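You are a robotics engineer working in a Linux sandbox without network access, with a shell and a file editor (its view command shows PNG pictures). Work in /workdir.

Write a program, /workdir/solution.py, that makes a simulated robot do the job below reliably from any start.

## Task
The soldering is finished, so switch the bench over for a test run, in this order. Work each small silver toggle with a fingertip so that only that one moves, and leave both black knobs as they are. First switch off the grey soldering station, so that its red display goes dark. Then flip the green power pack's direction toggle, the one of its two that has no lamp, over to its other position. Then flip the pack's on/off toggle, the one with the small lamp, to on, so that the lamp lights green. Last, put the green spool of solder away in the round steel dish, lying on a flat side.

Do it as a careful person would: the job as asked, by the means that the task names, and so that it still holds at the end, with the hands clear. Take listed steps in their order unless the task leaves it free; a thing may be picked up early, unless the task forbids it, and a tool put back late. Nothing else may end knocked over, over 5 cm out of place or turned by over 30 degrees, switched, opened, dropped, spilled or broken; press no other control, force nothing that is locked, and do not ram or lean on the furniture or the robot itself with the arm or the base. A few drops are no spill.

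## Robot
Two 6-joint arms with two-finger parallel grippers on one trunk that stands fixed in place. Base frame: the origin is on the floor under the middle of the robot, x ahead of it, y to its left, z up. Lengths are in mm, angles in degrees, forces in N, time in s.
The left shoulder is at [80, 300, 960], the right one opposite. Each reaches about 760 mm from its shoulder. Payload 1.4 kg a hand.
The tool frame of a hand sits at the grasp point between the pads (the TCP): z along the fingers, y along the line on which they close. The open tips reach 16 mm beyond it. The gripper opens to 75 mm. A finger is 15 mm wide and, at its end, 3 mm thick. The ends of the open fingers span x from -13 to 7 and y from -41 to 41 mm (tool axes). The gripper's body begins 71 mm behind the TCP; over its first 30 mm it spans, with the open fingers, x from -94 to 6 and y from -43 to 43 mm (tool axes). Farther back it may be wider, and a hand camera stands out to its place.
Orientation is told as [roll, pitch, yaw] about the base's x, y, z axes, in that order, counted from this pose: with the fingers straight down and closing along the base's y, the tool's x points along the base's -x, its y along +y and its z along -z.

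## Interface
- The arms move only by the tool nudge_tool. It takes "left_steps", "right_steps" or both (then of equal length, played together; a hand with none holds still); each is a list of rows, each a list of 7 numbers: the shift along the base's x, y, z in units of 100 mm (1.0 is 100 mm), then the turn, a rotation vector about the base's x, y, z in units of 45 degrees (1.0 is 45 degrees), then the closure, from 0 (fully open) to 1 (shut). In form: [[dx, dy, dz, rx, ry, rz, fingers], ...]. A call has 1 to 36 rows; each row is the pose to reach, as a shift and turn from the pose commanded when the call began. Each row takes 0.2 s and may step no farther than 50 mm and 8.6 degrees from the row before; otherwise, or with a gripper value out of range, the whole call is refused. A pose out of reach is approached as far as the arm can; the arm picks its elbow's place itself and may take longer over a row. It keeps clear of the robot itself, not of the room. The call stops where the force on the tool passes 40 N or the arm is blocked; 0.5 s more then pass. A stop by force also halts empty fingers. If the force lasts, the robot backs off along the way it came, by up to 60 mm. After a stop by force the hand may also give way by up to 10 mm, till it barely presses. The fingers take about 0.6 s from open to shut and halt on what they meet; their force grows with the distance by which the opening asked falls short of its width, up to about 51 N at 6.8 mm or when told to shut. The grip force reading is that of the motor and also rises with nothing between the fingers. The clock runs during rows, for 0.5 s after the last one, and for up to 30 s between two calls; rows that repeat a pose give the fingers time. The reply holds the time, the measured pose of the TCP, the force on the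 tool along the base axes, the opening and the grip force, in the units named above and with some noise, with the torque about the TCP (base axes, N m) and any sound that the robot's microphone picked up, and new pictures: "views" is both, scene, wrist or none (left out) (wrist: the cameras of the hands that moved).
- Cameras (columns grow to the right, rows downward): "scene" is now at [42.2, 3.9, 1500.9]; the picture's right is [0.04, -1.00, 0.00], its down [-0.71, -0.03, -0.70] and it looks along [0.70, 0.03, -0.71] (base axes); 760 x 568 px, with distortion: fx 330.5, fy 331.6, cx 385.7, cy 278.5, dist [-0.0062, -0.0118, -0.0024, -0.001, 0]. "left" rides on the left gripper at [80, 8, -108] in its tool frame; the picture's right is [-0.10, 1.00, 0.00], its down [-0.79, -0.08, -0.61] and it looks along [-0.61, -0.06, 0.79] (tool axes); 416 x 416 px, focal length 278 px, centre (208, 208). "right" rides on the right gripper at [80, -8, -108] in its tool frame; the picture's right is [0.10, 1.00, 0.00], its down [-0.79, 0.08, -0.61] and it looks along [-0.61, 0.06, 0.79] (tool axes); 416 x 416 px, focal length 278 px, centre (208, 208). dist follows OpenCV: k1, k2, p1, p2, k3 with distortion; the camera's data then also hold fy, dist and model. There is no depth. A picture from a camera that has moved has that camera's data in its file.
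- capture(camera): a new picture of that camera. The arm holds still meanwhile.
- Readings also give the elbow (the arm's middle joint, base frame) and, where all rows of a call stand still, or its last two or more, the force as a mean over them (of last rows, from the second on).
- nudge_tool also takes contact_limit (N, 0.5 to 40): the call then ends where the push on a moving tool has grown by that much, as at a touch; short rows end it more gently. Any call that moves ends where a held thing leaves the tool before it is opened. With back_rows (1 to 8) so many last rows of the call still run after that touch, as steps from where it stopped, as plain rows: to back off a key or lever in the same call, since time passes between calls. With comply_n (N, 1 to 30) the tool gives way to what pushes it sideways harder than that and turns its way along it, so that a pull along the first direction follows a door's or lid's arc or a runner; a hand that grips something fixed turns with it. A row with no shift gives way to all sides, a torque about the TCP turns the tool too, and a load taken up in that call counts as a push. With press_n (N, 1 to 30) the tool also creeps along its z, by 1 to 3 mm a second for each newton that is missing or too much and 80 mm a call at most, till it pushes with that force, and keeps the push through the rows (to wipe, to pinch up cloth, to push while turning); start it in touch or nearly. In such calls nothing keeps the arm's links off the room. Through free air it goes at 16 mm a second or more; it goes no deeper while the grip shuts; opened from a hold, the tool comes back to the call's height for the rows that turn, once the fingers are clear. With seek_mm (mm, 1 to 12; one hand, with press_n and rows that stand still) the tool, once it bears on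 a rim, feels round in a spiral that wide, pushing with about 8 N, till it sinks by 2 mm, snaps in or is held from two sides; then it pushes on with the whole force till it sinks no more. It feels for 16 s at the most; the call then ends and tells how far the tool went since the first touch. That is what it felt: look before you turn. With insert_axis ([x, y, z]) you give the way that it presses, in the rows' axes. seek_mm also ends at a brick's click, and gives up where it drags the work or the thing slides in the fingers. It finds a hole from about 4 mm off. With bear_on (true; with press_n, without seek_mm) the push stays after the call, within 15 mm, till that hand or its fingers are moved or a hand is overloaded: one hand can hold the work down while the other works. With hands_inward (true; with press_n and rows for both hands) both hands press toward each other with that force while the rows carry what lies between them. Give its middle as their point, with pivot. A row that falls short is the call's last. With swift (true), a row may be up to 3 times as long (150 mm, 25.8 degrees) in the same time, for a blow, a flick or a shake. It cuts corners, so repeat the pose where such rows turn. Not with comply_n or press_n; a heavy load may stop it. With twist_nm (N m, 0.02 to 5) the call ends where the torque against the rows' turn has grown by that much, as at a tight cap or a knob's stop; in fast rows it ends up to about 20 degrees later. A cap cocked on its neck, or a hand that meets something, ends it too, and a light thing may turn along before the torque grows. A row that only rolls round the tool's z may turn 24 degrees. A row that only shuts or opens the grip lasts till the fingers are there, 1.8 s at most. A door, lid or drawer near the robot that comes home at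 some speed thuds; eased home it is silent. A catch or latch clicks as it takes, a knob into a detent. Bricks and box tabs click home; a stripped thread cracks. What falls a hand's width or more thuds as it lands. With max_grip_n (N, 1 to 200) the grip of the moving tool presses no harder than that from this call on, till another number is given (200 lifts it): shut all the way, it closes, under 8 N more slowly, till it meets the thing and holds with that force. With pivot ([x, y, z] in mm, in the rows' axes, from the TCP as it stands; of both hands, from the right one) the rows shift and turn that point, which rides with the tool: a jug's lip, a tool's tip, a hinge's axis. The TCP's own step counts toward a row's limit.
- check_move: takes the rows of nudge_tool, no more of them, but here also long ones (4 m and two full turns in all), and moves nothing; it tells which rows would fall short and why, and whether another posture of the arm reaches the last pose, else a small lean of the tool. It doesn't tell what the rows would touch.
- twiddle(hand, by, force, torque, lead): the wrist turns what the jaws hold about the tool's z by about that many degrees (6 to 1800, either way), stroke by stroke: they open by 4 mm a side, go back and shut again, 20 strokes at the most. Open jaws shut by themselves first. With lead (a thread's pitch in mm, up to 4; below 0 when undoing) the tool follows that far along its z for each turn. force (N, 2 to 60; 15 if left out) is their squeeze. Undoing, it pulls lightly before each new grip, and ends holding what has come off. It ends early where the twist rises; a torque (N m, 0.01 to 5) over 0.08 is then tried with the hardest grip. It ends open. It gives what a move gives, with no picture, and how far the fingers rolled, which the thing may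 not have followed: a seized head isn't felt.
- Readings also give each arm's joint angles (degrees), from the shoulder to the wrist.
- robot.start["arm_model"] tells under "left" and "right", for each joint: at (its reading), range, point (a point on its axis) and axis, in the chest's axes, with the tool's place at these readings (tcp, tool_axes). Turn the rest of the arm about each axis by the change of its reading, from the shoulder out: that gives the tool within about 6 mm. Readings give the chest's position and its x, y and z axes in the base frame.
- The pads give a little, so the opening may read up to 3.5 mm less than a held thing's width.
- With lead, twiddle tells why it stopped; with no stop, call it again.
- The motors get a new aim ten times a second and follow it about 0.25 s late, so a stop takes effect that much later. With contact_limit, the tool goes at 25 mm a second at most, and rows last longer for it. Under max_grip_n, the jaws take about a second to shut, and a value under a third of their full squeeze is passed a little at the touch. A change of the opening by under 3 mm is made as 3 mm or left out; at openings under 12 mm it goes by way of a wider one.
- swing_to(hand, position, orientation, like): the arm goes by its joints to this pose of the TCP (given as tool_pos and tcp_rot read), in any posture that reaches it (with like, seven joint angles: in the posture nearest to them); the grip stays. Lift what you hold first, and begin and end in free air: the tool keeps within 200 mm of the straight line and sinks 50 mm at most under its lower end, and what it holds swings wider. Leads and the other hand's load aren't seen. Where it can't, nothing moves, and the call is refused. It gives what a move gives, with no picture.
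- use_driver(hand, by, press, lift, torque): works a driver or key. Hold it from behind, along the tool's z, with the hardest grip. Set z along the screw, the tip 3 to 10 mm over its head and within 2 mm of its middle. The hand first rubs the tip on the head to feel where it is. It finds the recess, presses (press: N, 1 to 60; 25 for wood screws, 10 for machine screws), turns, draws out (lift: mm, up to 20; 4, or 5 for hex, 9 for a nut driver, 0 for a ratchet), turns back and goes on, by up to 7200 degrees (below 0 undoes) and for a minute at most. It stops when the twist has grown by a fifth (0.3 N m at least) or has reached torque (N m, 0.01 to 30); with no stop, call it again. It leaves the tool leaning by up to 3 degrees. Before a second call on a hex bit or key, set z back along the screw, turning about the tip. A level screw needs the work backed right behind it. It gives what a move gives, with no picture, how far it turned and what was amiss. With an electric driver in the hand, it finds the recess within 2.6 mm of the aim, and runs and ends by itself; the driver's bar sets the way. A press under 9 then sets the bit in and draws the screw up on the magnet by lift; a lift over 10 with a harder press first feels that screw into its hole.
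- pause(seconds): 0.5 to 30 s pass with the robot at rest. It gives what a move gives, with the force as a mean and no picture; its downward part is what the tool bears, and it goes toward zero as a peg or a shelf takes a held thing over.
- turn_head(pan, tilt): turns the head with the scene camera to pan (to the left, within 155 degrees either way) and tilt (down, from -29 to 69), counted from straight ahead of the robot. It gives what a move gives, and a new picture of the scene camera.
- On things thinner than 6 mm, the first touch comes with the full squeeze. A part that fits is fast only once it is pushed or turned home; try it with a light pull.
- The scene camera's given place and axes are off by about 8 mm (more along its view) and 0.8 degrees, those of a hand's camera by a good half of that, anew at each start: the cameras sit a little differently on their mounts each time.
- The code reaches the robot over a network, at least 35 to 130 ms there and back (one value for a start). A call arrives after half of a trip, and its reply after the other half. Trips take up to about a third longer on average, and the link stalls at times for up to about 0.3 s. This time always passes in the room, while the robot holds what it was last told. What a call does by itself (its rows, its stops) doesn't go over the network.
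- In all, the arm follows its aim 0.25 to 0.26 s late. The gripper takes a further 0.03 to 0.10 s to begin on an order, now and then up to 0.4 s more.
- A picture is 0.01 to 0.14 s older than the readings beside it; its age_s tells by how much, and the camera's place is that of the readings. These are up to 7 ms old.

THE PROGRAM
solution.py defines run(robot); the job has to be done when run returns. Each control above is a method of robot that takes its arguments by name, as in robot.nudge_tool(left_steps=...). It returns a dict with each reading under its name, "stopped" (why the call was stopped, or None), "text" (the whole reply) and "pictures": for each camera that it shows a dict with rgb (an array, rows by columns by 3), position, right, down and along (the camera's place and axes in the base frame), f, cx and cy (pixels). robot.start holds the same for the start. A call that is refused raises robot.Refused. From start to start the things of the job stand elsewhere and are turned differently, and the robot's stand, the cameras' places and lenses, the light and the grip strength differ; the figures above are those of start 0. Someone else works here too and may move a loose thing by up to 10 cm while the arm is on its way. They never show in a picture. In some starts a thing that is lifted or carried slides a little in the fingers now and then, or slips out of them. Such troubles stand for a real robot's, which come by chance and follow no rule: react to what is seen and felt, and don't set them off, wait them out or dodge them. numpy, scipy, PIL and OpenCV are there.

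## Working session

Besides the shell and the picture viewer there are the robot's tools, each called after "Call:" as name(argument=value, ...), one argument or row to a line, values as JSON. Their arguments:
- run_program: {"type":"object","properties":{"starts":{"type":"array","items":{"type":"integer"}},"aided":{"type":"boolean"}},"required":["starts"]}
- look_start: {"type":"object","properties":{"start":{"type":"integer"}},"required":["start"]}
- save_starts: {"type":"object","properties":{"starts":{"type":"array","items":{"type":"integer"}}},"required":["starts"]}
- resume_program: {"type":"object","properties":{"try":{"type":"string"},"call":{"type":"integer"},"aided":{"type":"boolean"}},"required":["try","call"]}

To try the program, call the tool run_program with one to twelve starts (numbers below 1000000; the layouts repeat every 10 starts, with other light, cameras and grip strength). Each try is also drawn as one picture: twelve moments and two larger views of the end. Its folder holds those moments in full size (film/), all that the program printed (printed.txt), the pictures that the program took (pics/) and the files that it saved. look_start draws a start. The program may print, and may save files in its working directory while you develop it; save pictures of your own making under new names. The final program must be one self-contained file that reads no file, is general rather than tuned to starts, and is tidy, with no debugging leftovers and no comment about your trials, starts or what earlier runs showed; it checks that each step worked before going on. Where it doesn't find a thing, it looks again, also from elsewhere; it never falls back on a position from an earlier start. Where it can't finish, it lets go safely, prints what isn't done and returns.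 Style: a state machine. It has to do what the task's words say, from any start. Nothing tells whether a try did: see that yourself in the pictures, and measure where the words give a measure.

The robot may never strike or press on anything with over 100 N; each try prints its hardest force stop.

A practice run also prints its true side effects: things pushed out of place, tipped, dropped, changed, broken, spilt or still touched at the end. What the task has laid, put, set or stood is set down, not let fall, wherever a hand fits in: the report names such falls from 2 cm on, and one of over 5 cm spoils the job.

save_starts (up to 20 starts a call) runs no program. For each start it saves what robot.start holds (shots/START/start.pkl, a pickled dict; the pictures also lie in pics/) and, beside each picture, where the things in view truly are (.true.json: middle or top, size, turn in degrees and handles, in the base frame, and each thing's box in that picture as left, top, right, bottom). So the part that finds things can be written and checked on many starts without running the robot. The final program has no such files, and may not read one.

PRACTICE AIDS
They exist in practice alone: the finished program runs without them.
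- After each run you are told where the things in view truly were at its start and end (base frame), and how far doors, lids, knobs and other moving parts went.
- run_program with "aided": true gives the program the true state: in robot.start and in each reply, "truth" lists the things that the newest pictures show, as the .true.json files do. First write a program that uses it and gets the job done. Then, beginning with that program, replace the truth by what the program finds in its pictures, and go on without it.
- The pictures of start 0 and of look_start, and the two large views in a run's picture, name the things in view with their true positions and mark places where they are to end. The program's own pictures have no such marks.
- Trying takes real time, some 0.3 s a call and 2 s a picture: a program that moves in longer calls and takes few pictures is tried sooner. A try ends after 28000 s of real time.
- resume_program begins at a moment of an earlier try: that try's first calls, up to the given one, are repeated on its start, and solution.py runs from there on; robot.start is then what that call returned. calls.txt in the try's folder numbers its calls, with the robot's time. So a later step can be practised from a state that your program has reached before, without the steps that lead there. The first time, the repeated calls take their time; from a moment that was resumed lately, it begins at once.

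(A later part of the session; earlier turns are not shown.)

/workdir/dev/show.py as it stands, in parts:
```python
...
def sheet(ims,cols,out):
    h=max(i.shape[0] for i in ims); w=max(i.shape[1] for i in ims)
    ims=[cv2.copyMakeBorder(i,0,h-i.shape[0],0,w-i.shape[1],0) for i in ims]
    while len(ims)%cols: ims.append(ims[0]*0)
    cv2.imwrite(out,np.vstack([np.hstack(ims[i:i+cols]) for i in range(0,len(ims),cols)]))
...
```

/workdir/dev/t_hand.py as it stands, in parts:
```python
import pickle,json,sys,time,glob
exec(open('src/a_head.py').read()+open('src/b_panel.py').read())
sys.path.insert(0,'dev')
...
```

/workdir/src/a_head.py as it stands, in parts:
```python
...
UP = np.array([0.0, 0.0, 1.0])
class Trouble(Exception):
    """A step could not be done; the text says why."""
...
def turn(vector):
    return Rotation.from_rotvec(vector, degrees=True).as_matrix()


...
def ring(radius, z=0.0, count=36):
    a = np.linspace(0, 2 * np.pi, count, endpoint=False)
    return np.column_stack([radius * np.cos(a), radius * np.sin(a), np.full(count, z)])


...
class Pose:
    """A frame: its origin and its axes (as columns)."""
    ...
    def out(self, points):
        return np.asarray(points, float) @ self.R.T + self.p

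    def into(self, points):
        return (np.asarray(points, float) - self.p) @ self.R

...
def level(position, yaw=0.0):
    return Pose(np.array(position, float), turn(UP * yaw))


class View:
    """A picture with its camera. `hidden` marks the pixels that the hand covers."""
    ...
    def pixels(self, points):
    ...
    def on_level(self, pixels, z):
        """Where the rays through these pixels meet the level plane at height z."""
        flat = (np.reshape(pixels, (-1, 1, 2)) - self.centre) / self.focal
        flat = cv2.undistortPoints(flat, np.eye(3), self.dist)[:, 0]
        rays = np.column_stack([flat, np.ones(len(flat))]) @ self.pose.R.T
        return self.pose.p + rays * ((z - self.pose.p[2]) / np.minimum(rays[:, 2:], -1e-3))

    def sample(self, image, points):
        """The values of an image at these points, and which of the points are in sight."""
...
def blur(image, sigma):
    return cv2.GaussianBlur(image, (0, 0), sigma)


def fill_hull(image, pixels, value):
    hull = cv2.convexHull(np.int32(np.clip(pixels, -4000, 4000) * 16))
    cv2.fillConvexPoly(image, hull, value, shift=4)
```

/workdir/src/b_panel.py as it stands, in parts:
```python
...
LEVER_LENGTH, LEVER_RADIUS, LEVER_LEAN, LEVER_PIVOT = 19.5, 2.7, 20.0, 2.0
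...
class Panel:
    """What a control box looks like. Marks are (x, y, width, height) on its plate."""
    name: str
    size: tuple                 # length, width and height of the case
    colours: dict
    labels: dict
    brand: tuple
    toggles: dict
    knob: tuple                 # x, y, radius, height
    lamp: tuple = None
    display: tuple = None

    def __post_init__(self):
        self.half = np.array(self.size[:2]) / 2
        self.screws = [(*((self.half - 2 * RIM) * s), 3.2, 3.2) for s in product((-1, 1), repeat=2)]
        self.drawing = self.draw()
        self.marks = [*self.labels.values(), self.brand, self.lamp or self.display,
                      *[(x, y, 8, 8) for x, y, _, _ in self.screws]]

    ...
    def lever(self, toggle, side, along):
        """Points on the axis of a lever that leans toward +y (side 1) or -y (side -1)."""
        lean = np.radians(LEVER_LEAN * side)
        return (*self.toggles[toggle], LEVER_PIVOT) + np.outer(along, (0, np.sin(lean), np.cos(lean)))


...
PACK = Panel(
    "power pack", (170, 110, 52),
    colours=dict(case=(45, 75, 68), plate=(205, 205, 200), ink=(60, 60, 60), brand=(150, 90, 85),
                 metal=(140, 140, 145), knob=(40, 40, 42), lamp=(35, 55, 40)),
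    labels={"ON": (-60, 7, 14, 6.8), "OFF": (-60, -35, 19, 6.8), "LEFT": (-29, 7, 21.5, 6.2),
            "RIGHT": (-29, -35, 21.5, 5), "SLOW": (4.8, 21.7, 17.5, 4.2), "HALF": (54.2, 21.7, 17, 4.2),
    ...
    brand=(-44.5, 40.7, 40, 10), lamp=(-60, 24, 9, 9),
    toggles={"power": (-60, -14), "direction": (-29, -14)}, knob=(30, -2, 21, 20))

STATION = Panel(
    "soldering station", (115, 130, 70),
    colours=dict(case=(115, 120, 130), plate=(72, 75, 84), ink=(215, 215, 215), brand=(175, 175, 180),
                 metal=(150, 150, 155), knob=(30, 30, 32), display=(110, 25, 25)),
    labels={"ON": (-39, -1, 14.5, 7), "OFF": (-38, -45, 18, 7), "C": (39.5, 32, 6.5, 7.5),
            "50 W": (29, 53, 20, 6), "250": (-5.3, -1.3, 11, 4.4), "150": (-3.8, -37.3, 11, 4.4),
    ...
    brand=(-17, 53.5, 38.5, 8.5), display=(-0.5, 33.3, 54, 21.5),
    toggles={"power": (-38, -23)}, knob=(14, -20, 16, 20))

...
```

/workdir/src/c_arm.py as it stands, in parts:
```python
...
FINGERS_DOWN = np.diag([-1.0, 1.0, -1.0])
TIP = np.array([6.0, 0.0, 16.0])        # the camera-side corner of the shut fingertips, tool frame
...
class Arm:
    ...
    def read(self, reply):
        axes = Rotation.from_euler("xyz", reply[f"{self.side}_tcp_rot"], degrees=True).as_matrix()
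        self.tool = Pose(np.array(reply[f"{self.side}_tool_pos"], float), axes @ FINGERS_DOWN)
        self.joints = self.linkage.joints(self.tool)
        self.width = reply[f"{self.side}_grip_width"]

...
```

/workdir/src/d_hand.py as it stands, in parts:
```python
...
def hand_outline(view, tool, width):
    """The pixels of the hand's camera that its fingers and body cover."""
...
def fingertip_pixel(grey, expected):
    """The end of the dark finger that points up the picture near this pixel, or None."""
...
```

View /workdir/dev/v.png

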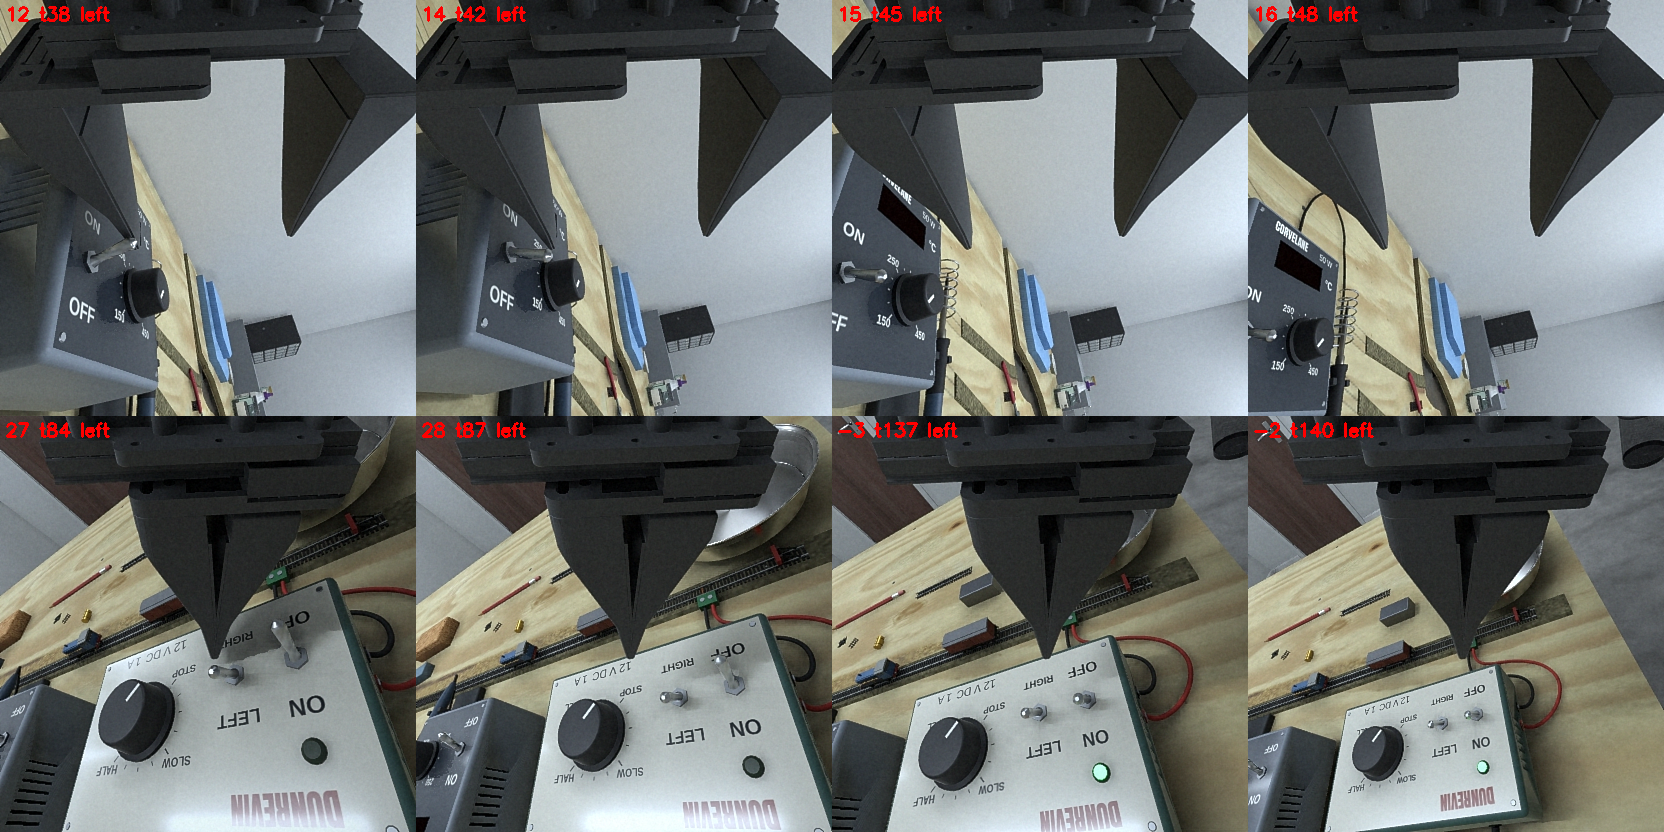

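```bash
cd /workdir && python3 - <<'EOF'
s=open('src/b_panel.py').read()
s=s.replace("""    knob: tuple                 # x, y, radius, height
""","""    knob: tuple                 # x, y, radius, height
    vantage: tuple              # for a close look: fingertips short of and over it, the hand's dip and roll
""")
s=s.replace('knob=(30, -2, 21, 20))','knob=(30, -2, 21, 20), vantage=(50, 80, 55, 0))')
s=s.replace('knob=(14, -20, 16, 20))','knob=(14, -20, 16, 20), vantage=(90, 95, 27, -105))')
s+='''

def colours_at(view, pose, mark, share):
    """Colours from the middle `share` of a mark; Trouble where too little of it is in sight."""
    x, y, w, h = mark
    grid = np.array([(x + u * w * share, y + v * h * share, 0.5)
                     for u, v in product(np.linspace(-0.5, 0.5, 15), repeat=2)])
    colours, seen = view.sample(view.rgb, pose.out(grid))
    if seen.mean() < 0.8:
        raise Trouble("its light is out of sight")
    return colours[seen]


def display_is_lit(view, pose):
    red, green, _ = colours_at(view, pose, STATION.display, 0.85).T
    return np.mean((red > 100) & (red > 1.4 * green)) > 0.04


def lamp_is_lit(view, pose):
    red, green, _ = np.median(colours_at(view, pose, PACK.lamp, 0.45), axis=0)
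    return green > 150 and green > red + 15


def lean_of(view, panel, pose, toggle):
    """The side (1 or -1) to which a lever leans: where its outline stands out on the plain plate."""
    grey = blur(view.rgb.mean(-1), 0.8)
    edges = np.hypot(*np.gradient(grey))
    strength = {}
    for side in (-1, 1):
        shaft = panel.lever(toggle, side, (14, LEVER_LENGTH + LEVER_RADIUS))[:, None] + ring(LEVER_RADIUS + 0.5, count=8)
        mask = np.zeros(grey.shape, np.uint8)
        fill_hull(mask, view.pixels(pose.out(shaft.reshape(-1, 3))), 1)
        strength[side] = cv2.mean(edges, mask & ~view.hidden)[0]
    print('lean', toggle, strength)
    side = max(strength, key=strength.get)
    if not strength[side] > 1.5 * strength[-side] > 0:
        raise Trouble(f"it cannot be seen which way the {toggle} toggle leans")
    return side
'''
open('src/b_panel.py','w').write(s)
EOF
cat > src/f_spool.py <<'EOF'


# ---------------------------------------------------------------- the spool and the dish

SPOOL_RADIUS, SPOOL_HEIGHT = 28.0, 32.0
DISH_RADIUS, DISH_HEIGHT, DISH_FLOOR = 74.0, 42.0, 2.0
FLANGES = np.vstack([ring(SPOOL_RADIUS, z * SPOOL_HEIGHT / 2, 48) for z in (-1, 1)])


def green_pixels(view):
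    red, green, blue = cv2.split(blur(view.rgb, 0.6))
    return cv2.morphologyEx(np.uint8((green > 1.2 * red + 2) & (green > 1.05 * blue) & ~view.hidden),
                            cv2.MORPH_OPEN, np.ones((2, 2)))


def fit_spool(view, green, guess, loose):
    """Fit the outline of both flanges round the green near a guess: the misfit (mm) and the pose.

    `loose` tells how far (mm, degrees) each part of the pose may well be from the guess.
    """
    directions = ring(1.0, count=32)[:, :2]
    blind = np.pad(view.hidden[1:-1, 1:-1], 1, constant_values=True)
    blind = cv2.dilate(np.uint8(blind), np.ones((5, 5))) > 0

    def moved(x):
        return Pose(guess.p + x[:3], turn(x[3:]) @ guess.R)

    x = np.zeros(6)
    for margin in (1.6, 1.3):
        near = np.zeros_like(green)
        fill_hull(near, view.pixels(moved(x).out(FLANGES * margin)), 1)
        found = np.argwhere(green & near)[:, ::-1]
        if len(found) < 25:
            return np.inf, guess
        ends = found[(found @ directions.T).argmax(0)]
        clear = ~blind[ends[:, 1], ends[:, 0]]
        if clear.sum() < 12:
            return np.inf, guess
        extent = (ends * directions).sum(1) + 0.3

        def misses(x):
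            return ((view.pixels(moved(x).out(FLANGES)) @ directions.T).max(0) - extent)[clear]

        x = least_squares(lambda x: np.r_[misses(x), 2 * x / loose], x, loss="soft_l1").x
    scale = np.linalg.norm(guess.p - view.pose.p) / view.focal[0]
    return np.sqrt(np.mean(misses(x) ** 2) * scale ** 2 + np.sum((x / loose) ** 2) / 9), moved(x)


def find_spool(view, bench, near, within):
    """The spool's pose (z along its axis), flat or on its rims, within a distance of a place; or None."""
    green = green_pixels(view)
    _, _, stats, middles = cv2.connectedComponentsWithStats(green)
    fits = [(np.inf, None)]
    for area, middle in zip(stats[1:, cv2.CC_STAT_AREA], middles[1:]):
        place = view.on_level(middle, bench + 26)[0]
        expected = np.pi * (SPOOL_RADIUS * view.focal[0] / np.linalg.norm(place - view.pose.p)) ** 2
        if np.linalg.norm((place - near)[:2]) > within or not 0.12 * expected < area < 2.5 * expected:
            continue
        guess = level((*place[:2], bench + SPOOL_HEIGHT / 2))
        fits.append(fit_spool(view, green, guess, np.array([60, 60, 15, 4, 4, 1])))
        if fits[-1][0] > 1.0:
            for yaw in range(0, 180, 30):
                guess = Pose(np.array([*place[:2], bench + SPOOL_RADIUS]), turn(UP * yaw) @ turn((0, 90, 0)))
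                fits.append(fit_spool(view, green, guess, np.array([60, 60, 15, 4, 4, 40])))
    misfit, pose = min(fits, key=lambda fit: fit[0])
    print('spool fits', np.round(sorted(f[0] for f in fits)[:4], 2).tolist(), pose and (pose.p, pose.R[:, 2]))
    return pose if misfit < 2.5 else None


def find_dish(view, near, within, heights, cell):
    """The middle of the dish's rim, a disc of plain steel amid yellow wood; or None."""
    red, green, blue = cv2.split(blur(view.rgb, 0.7))
    yellow = np.clip(np.log(((red + green) / 2 + 10) / (blue + 10)), -0.1, 0.45)
    rim = int((DISH_RADIUS + 10) / cell)
    radius = cell * np.hypot(*np.mgrid[-rim:rim + 1, -rim:rim + 1])
    bands = [np.float32((radius >= DISH_RADIUS + low) & (radius < DISH_RADIUS + high))
             for low, high in ((1, 9), (-9, -1), (-DISH_RADIUS, -9))]
    steps = rim + int(within / cell)
    y, x = np.mgrid[-steps:steps + 1, -steps:steps + 1] * cell
    best = (0.0, None)
    for z in heights:
        grid = view.on_level(view.pixels(near), z)[0] + np.dstack([x, y, 0 * x])
        found, seen = view.sample(yellow, grid)
        shares = [cv2.matchTemplate(np.float32(seen), band / band.sum(), cv2.TM_CCORR) for band in bands]
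        wood, wall, floor = (cv2.matchTemplate(found * seen, band / band.sum(), cv2.TM_CCORR) / (share + 0.02)
                             for band, share in zip(bands, shares))
        scores = (wood - (wall + floor) / 2) * np.minimum(2.5 * np.minimum(*shares[:2]), 1)
        _, score, _, (i, j) = cv2.minMaxLoc(scores)
        if score > best[0]:
            best = (score, grid[j + rim, i + rim])
    print('dish', best)
    return best[1] if best[0] > 0.17 else None
EOF
cat > dev/t_sd.py <<'EOF'
import pickle,sys,glob,json,time
exec(''.join(open(f).read() for f in sorted(glob.glob('src/[a-f]_*.py'))))
np.set_printoptions(precision=1,suppress=True,linewidth=200)
for s in range(0,20):
    st=pickle.load(open('shots/%d/start.pkl'%s,'rb')); v=View(st['pictures']['scene'])
    d=json.load(open(glob.glob('shots/%d/pics/*scene*.true.json'%s)[0])); d={t['name']:t for t in (d if isinstance(d,list) else d.get('things',d))}
    print(s,d.get('spool of solder',{}).get('centre'),d['steel parts dish']['centre'])
    t0=time.time()
    find_spool(v,850,np.array([600,-150,866.]),450); t1=time.time(); find_dish(v,np.array([620,-100,892.]),400,[872,892,912],4); print('   %.1f %.1f'%(t1-t0,time.time()-t1))
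log=dict(pickle.load(open('runs/003_start0/log.pkl','rb')))
for k in ('r1','r2','r3'):
    r=log[k]; v=View(r['pictures']['right'])
    tool=Pose(np.array(r['right_tool_pos']),Rotation.from_euler('xyz',r['right_tcp_rot'],degrees=True).as_matrix()@FINGERS_DOWN)
    v.hidden=hand_outline(v,tool,75)
    find_spool(v,850,np.array([669,-273,866.]),150); find_dish(v,np.array([554,-100,892.]),110,892+np.arange(-20,21,5),2)
EOF
python3 dev/t_sd.py
```

```text
0 [669.0, -273.0, 866.0] [554.0, -100.0, 871.0]
spool fits [3.89, 4.23, 4.8, 4.8] (array([ 795.5, -308.6,  749.7]), array([ 0.3, -0. ,  0.9]))
dish (0.1684805452823639, array([549.1, -88.6, 912. ]))
   0.5 0.0
1 [563.0, -305.0, 866.0] [570.0, -175.0, 871.0]
spool fits [5.65, 6.44, 6.65, 7.25] (array([503.3,  55.6, 925.3]), array([-0.8, -0. , -0.6]))
dish (0.1942053884267807, array([ 537.2, -173.6,  912. ]))
   0.8 0.0
2 [740.0, -391.0, 866.0] [553.0, -203.0, 871.0]
spool fits [5.34, 5.42, 5.81, 8.48] (array([572. ,  86.7, 867.7]), array([ 0.8, -0. ,  0.6]))
dish (0.17385002970695496, array([ 537. , -188.6,  912. ]))
   0.5 0.0
3 [535.0, -202.0, 866.0] [570.0, -75.0, 871.0]
spool fits [3.05, 3.05, 3.05, 3.12] (array([ 618.6, -224.7,  751.3]), array([0., 0., 1.]))
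dish (0.1957583725452423, array([549.2, -68.4, 912. ]))
   0.3 0.0
4 [650.0, -284.0, 866.0] [527.0, -109.0, 871.0]
spool fits [3.85, 4.87, 4.87, 4.88] (array([ 770.2, -348.4,  753.2]), array([ 0.4, -0. ,  0.9]))
dish (0.1682392656803131, array([ 520.7, -113.4,  912. ]))
   0.2 0.0
5 [606.0, -316.0, 866.0] [524.0, -107.0, 871.0]
spool fits [3.27, 3.28, 3.29, 3.3] (array([ 680.8, -360.5,  757. ]), array([-0.3,  0.9, -0. ]))
dish (0.19125188887119293, array([ 501. , -108.9,  912. ]))
   0.9 0.0
6 [694.0, -347.0, 866.0] [538.0, -155.0, 871.0]
spool fits [4.79, 5.7, 5.71, 5.72] (array([ 834.3, -424.6,  732. ]), array([ 0.4, -0. ,  0.9]))
dish (0.1877065747976303, array([ 524.8, -156.8,  912. ]))
   0.4 0.0
7 [679.0, -290.0, 866.0] [556.0, -113.0, 871.0]
spool fits [5.17, 5.33, 5.56, 5.8] (array([ 815.2, -380.4,  688.3]), array([ 0.5, -0. ,  0.9]))
dish (0.20714041590690613, array([ 540., -116.,  892.]))
   0.1 0.0
8 [590.0, -290.0, 866.0] [518.0, -57.0, 871.0]
spool fits [4.14, 4.63, 4.65, 4.66] (array([ 689.9, -371.9,  739.5]), array([-0.8,  0.4, -0.4]))
dish (0.1647544950246811, array([497.4, -60.9, 912. ]))
   0.3 0.0
9 [583.0, -325.0, 866.0] [547.0, -130.0, 871.0]
spool fits [4.76, 4.77, 4.84, 4.84] (array([ 693.3, -397.5,  755.7]), array([1. , 0.1, 0. ]))
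dish (0.19220559298992157, array([ 537.9, -136.5,  912. ]))
   0.3 0.0
10 [669.0, -273.0, 866.0] [554.0, -100.0, 871.0]
spool fits [4.46, 4.48, 4.9, 5.0] (array([598.2, 128.5, 840.7]), array([ 0.8, -0. ,  0.6]))
dish (0.16738158464431763, array([ 544.4, -101.1,  912. ]))
   1.0 0.0
11 [563.0, -305.0, 866.0] [570.0, -175.0, 871.0]
spool fits [5.6, 5.69, 6.11, 8.92] (array([584.3,  70. , 857.6]), array([ 0.8, -0.1,  0.6]))
dish (0.19622275233268738, array([ 553.6, -173.2,  912. ]))
   0.4 0.0
12 [740.0, -391.0, 866.0] [553.0, -203.0, 871.0]
spool fits [inf] None
dish (0.1665174961090088, array([ 540.6, -189. ,  912. ]))
   0.0 0.0
13 [535.0, -202.0, 866.0] [570.0, -75.0, 871.0]
spool fits [3.95, 3.95, 4.34, 4.35] (array([ 654.2, -250.6,  740.2]), array([-0.8,  0.5, -0.3]))
dish (0.17815649509429932, array([564.9, -80.3, 912. ]))
   0.1 0.0
14 [650.0, -284.0, 866.0] [527.0, -109.0, 871.0]
spool fits [4.67, 5.49, 5.5, 5.51] (array([ 812.1, -351. ,  710.3]), array([ 0.4, -0. ,  0.9]))
dish (0.19237247109413147, array([ 516.4, -104.6,  912. ]))
   0.3 0.0
15 [606.0, -316.0, 866.0] [524.0, -107.0, 871.0]
spool fits [3.31, 3.32, 3.33, 3.36] (array([ 677.9, -351.2,  786.5]), array([-0.2,  1. , -0. ]))
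dish (0.1886710375547409, array([ 521.7, -104.8,  912. ]))
   0.5 0.0
16 [694.0, -347.0, 866.0] [538.0, -155.0, 871.0]
spool fits [4.09, 4.35, 4.65, 4.92] (array([555.4,  48.6, 852. ]), array([0.8, 0. , 0.6]))
dish (0.1869739443063736, array([ 501. , -141.2,  912. ]))
   1.1 0.0
17 [679.0, -290.0, 866.0] [556.0, -113.0, 871.0]
spool fits [4.29, 4.92, 4.92, 5.26] (array([553.9,  84.7, 879.1]), array([ 0.8, -0. ,  0.6]))
dish (0.1917492002248764, array([ 532.4, -113.3,  912. ]))
   0.8 0.0
18 [590.0, -290.0, 866.0] [518.0, -57.0, 871.0]
spool fits [3.88, 4.77, 4.83, 4.92] (array([ 672.6, -338.1,  759.3]), array([-0.8,  0.4, -0.4]))
dish (0.16668188571929932, array([497.6, -49. , 912. ]))
   0.6 0.0
19 [583.0, -325.0, 866.0] [547.0, -130.0, 871.0]
spool fits [5.0, 5.02, 5.03, 5.04] (array([ 734. , -406.4,  683.7]), array([-0.9,  0.4, -0.3]))
dish (0.20628848671913147, array([ 521.3, -125.2,  912. ]))
   0.6 0.0
spool fits [0.36, inf] (array([ 705.3, -257.4,  863.6]), array([ 0., -0.,  1.]))
dish (0.0930369570851326, array([661. , -77.1, 897. ]))
spool fits [0.63, inf] (array([ 689.6, -287.8,  857.5]), array([ 0., -0.,  1.]))
dish (0.04325278103351593, array([ 664.5, -214.5,  902. ]))
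spool fits [0.76, 0.86, inf] (array([ 734.9, -264.3,  879.6]), array([-0. , -0.1,  1. ]))
dish (0.09281812608242035, array([629.1, -62.8, 912. ]))
```

```bash
cd /workdir && cat > dev/t_sd2.py <<'EOF'
import pickle,sys,glob,json,time
sys.path.insert(0,'dev'); from show import sheet
exec(''.join(open(f).read() for f in sorted(glob.glob('src/[a-f]_*.py'))))
np.set_printoptions(precision=1,suppress=True,linewidth=200)
ims=[]
def crop(v,p,h):
    u=np.int32(v.pixels(p)); sl=np.s_[max(u[1]-h,0):u[1]+h,max(u[0]-h,0):u[0]+h]
    g=green_pixels(v); red, green, blue = cv2.split(blur(v.rgb, 0.7))
    yellow = np.clip(np.log(((red + green) / 2 + 10) / (blue + 10)), -0.1, 0.45)
    return [cv2.resize(np.uint8(a),(260,260),interpolation=cv2.INTER_NEAREST) for a in (v.rgb[sl][:,:,::-1],np.dstack([g[sl]*255,(yellow[sl]+.1)*450,(yellow[sl]+.1)*450]))]
for s,p,q in ((0,(669,-273,866),(554,-100,880)),(7,(679,-290,866),(556,-113,880)),(18,(590,-290,866),(518,-57,880))):
    st=pickle.load(open('shots/%d/start.pkl'%s,'rb')); v=View(st['pictures']['scene']); ims+=crop(v,p,24)+crop(v,q,50)
    u=np.int32(v.pixels(p)); print(v.rgb[u[1]-12:u[1]+16:2,u[0]].astype(int).tolist())
log=dict(pickle.load(open('runs/003_start0/log.pkl','rb')))
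v=View(log['r1']['pictures']['right']); ims+=crop(v,(705,-257,863),60)
v=View(log['r3']['pictures']['right']); ims+=crop(v,(554,-100,892),208)
sheet(ims,4,'dev/v.png')
import collections
for s in range(10):
    d=json.load(open(glob.glob('shots/%d/pics/*scene*.true.json'%s)[0]))
    print([ (t['size'],t['yaw']) for t in (d if isinstance(d,list) else d.get('things',d)) if 'spool' in t['name'] or 'steel parts' in t['name']])
EOF
python3 dev/t_sd2.py
```

```text
[[159, 156, 122], [146, 153, 123], [70, 105, 81], [67, 112, 92], [63, 108, 89], [61, 105, 87], [64, 109, 92], [64, 97, 82], [65, 80, 74], [43, 56, 47], [85, 88, 70], [107, 105, 82], [121, 117, 90], [137, 130, 98]]
[[177, 170, 138], [178, 165, 133], [172, 161, 126], [168, 152, 124], [167, 153, 124], [161, 151, 119], [133, 135, 112], [72, 107, 89], [66, 106, 89], [73, 110, 95], [70, 110, 92], [67, 109, 90], [66, 108, 91], [73, 104, 90]]
[[147, 143, 115], [150, 145, 118], [133, 141, 117], [53, 92, 77], [53, 100, 88], [51, 98, 84], [52, 98, 83], [50, 96, 82], [50, 96, 81], [49, 92, 80], [32, 58, 51], [37, 44, 45], [45, 51, 56], [51, 55, 61]]
[([72.0, 56.0, 32.0], -41.0), ([150.0, 146.0, 42.0], 177.0)]
[([72.0, 56.0, 32.0], 66.0), ([150.0, 146.0, 42.0], 0.0)]
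[([72.0, 56.0, 32.0], 128.0), ([150.0, 146.0, 42.0], -169.0)]
[([72.0, 56.0, 32.0], -103.0), ([150.0, 146.0, 42.0], 0.0)]
[([72.0, 56.0, 32.0], -10.0), ([150.0, 146.0, 42.0], 35.0)]
[([72.0, 56.0, 32.0], -42.0), ([150.0, 146.0, 42.0], -20.0)]
[([72.0, 56.0, 32.0], -37.0), ([150.0, 146.0, 42.0], -176.0)]
[([72.0, 56.0, 32.0], 31.0), ([150.0, 146.0, 42.0], -153.0)]
[([72.0, 56.0, 32.0], 121.0), ([150.0, 146.0, 42.0], -91.0)]
[([72.0, 56.0, 32.0], -144.0), ([150.0, 146.0, 42.0], 71.0)]
```

View /workdir/dev/v.png

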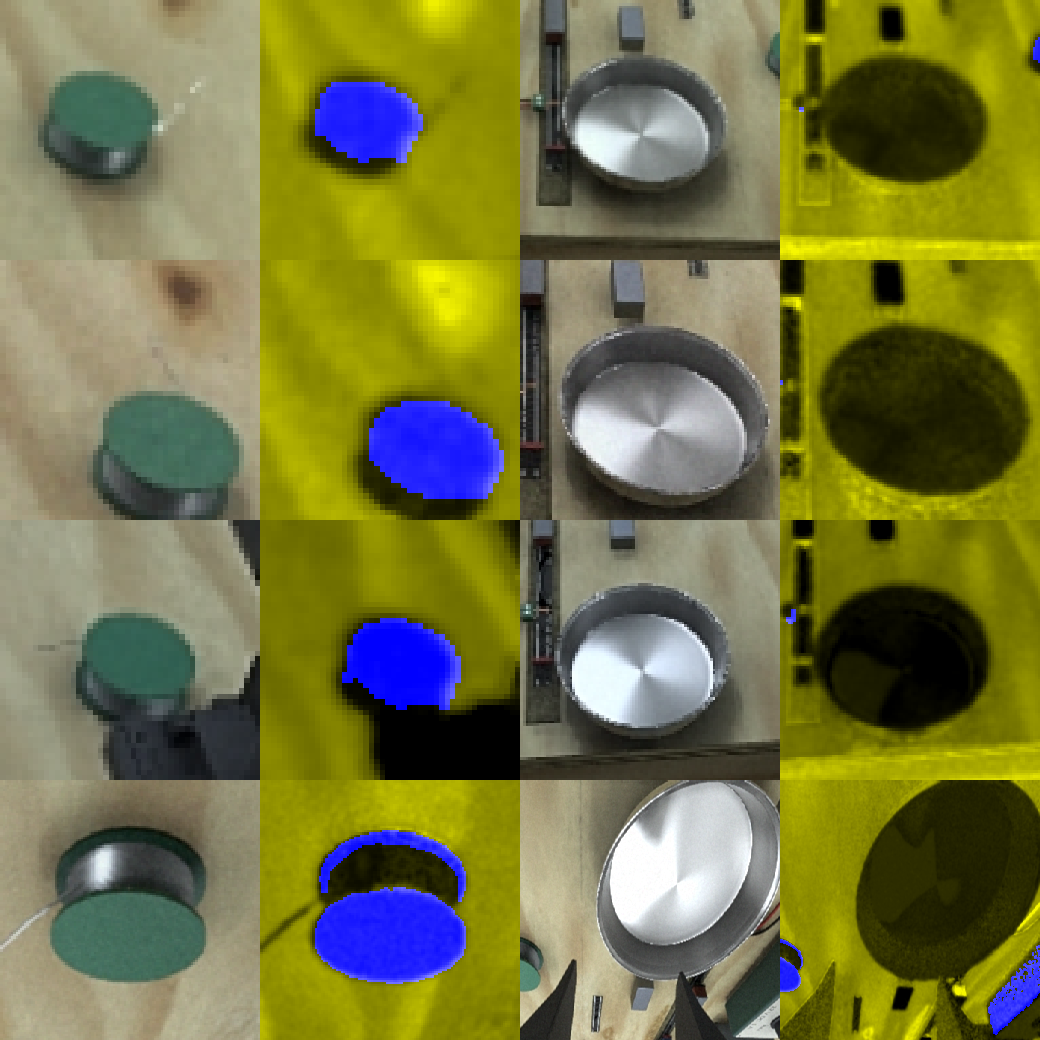

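```bash
cd /workdir && cat > dev/t_sd3.py <<'EOF'
import pickle,sys,glob,json,time
exec(''.join(open(f).read() for f in sorted(glob.glob('src/[a-f]_*.py'))))
np.set_printoptions(precision=1,suppress=True,linewidth=200)
log=dict(pickle.load(open('runs/003_start0/log.pkl','rb')))
for k in ('r1','r2','r3'):
    r=log[k]; v=View(r['pictures']['right'])
    tool=Pose(np.array(r['right_tool_pos']),Rotation.from_euler('xyz',r['right_tcp_rot'],degrees=True).as_matrix()@FINGERS_DOWN)
    v.hidden=hand_outline(v,tool,75)
    g=green_pixels(v); p=find_spool(v,850,np.array([669,-273,866.]),150)
    m,p=fit_spool(v,g,p,np.array([200,200,200,20,20,1]))
    t=np.array([669,-273,866.]); print(m,v.pose.p,p.p,p.R[:,2]*57,'cam',v.pose.into(p.p),v.pose.into(t),np.linalg.norm(p.p-v.pose.p)/np.linalg.norm(t-v.pose.p))
    tips=np.array([TIP + (0, sign * 38.5, 0) for sign in (-1, 1)])
    found=[fingertip_pixel(v.rgb.mean(-1),px) for px in v.pixels(tool.out(tips))]
    if all(f is not None for f in found):
        fit = least_squares(lambda x: (v.pixels(tool.out(tips - x)) - found).ravel(), np.zeros(3)); print('mount',fit.x,fit.fun)
EOF
python3 dev/t_sd3.py
```

```text
spool fits [0.36, inf] (array([ 705.3, -257.4,  863.6]), array([ 0., -0.,  1.]))
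0.3402517450721887 [ 494.3 -282.9  992.2] [ 705.1 -257.4  863.7] [ 1.7 -0.2 57. ] cam [ 17.  -80.1 234.3] [  4.  -86.4 197.6] 1.150377541344028
mount [-9.3 -5.4  9.8] [  1.4 -15.9  -1.4  16.4]
spool fits [0.63, inf] (array([ 689.6, -287.8,  857.5]), array([ 0., -0.,  1.]))
0.5571569616791459 [ 560.3 -191.6 1033. ] [ 689.2 -287.6  858.1] [ 3.5 -3.8 56.8] cam [ -1.1 -58.2 230.2] [-11.9 -59.7 206.5] 1.1033782647128005
mount [ 4.9 -2.4  0.6] [-0.   0.2  0.  -0.2]
spool fits [0.76, 0.86, inf] (array([ 734.9, -264.3,  879.6]), array([-0. , -0.1,  1. ]))
0.5299225865052218 [ 457.4 -166.2 1042.1] [ 734.7 -264.2  879.7] [-1.  -5.8 56.7] cam [-151.2  -25.8  298.9] [-150.4  -66.9  245.1] 1.1378713615358302
mount [ 4.9 -2.4  1.2] [-0.   0.2  0.  -0.2]
```

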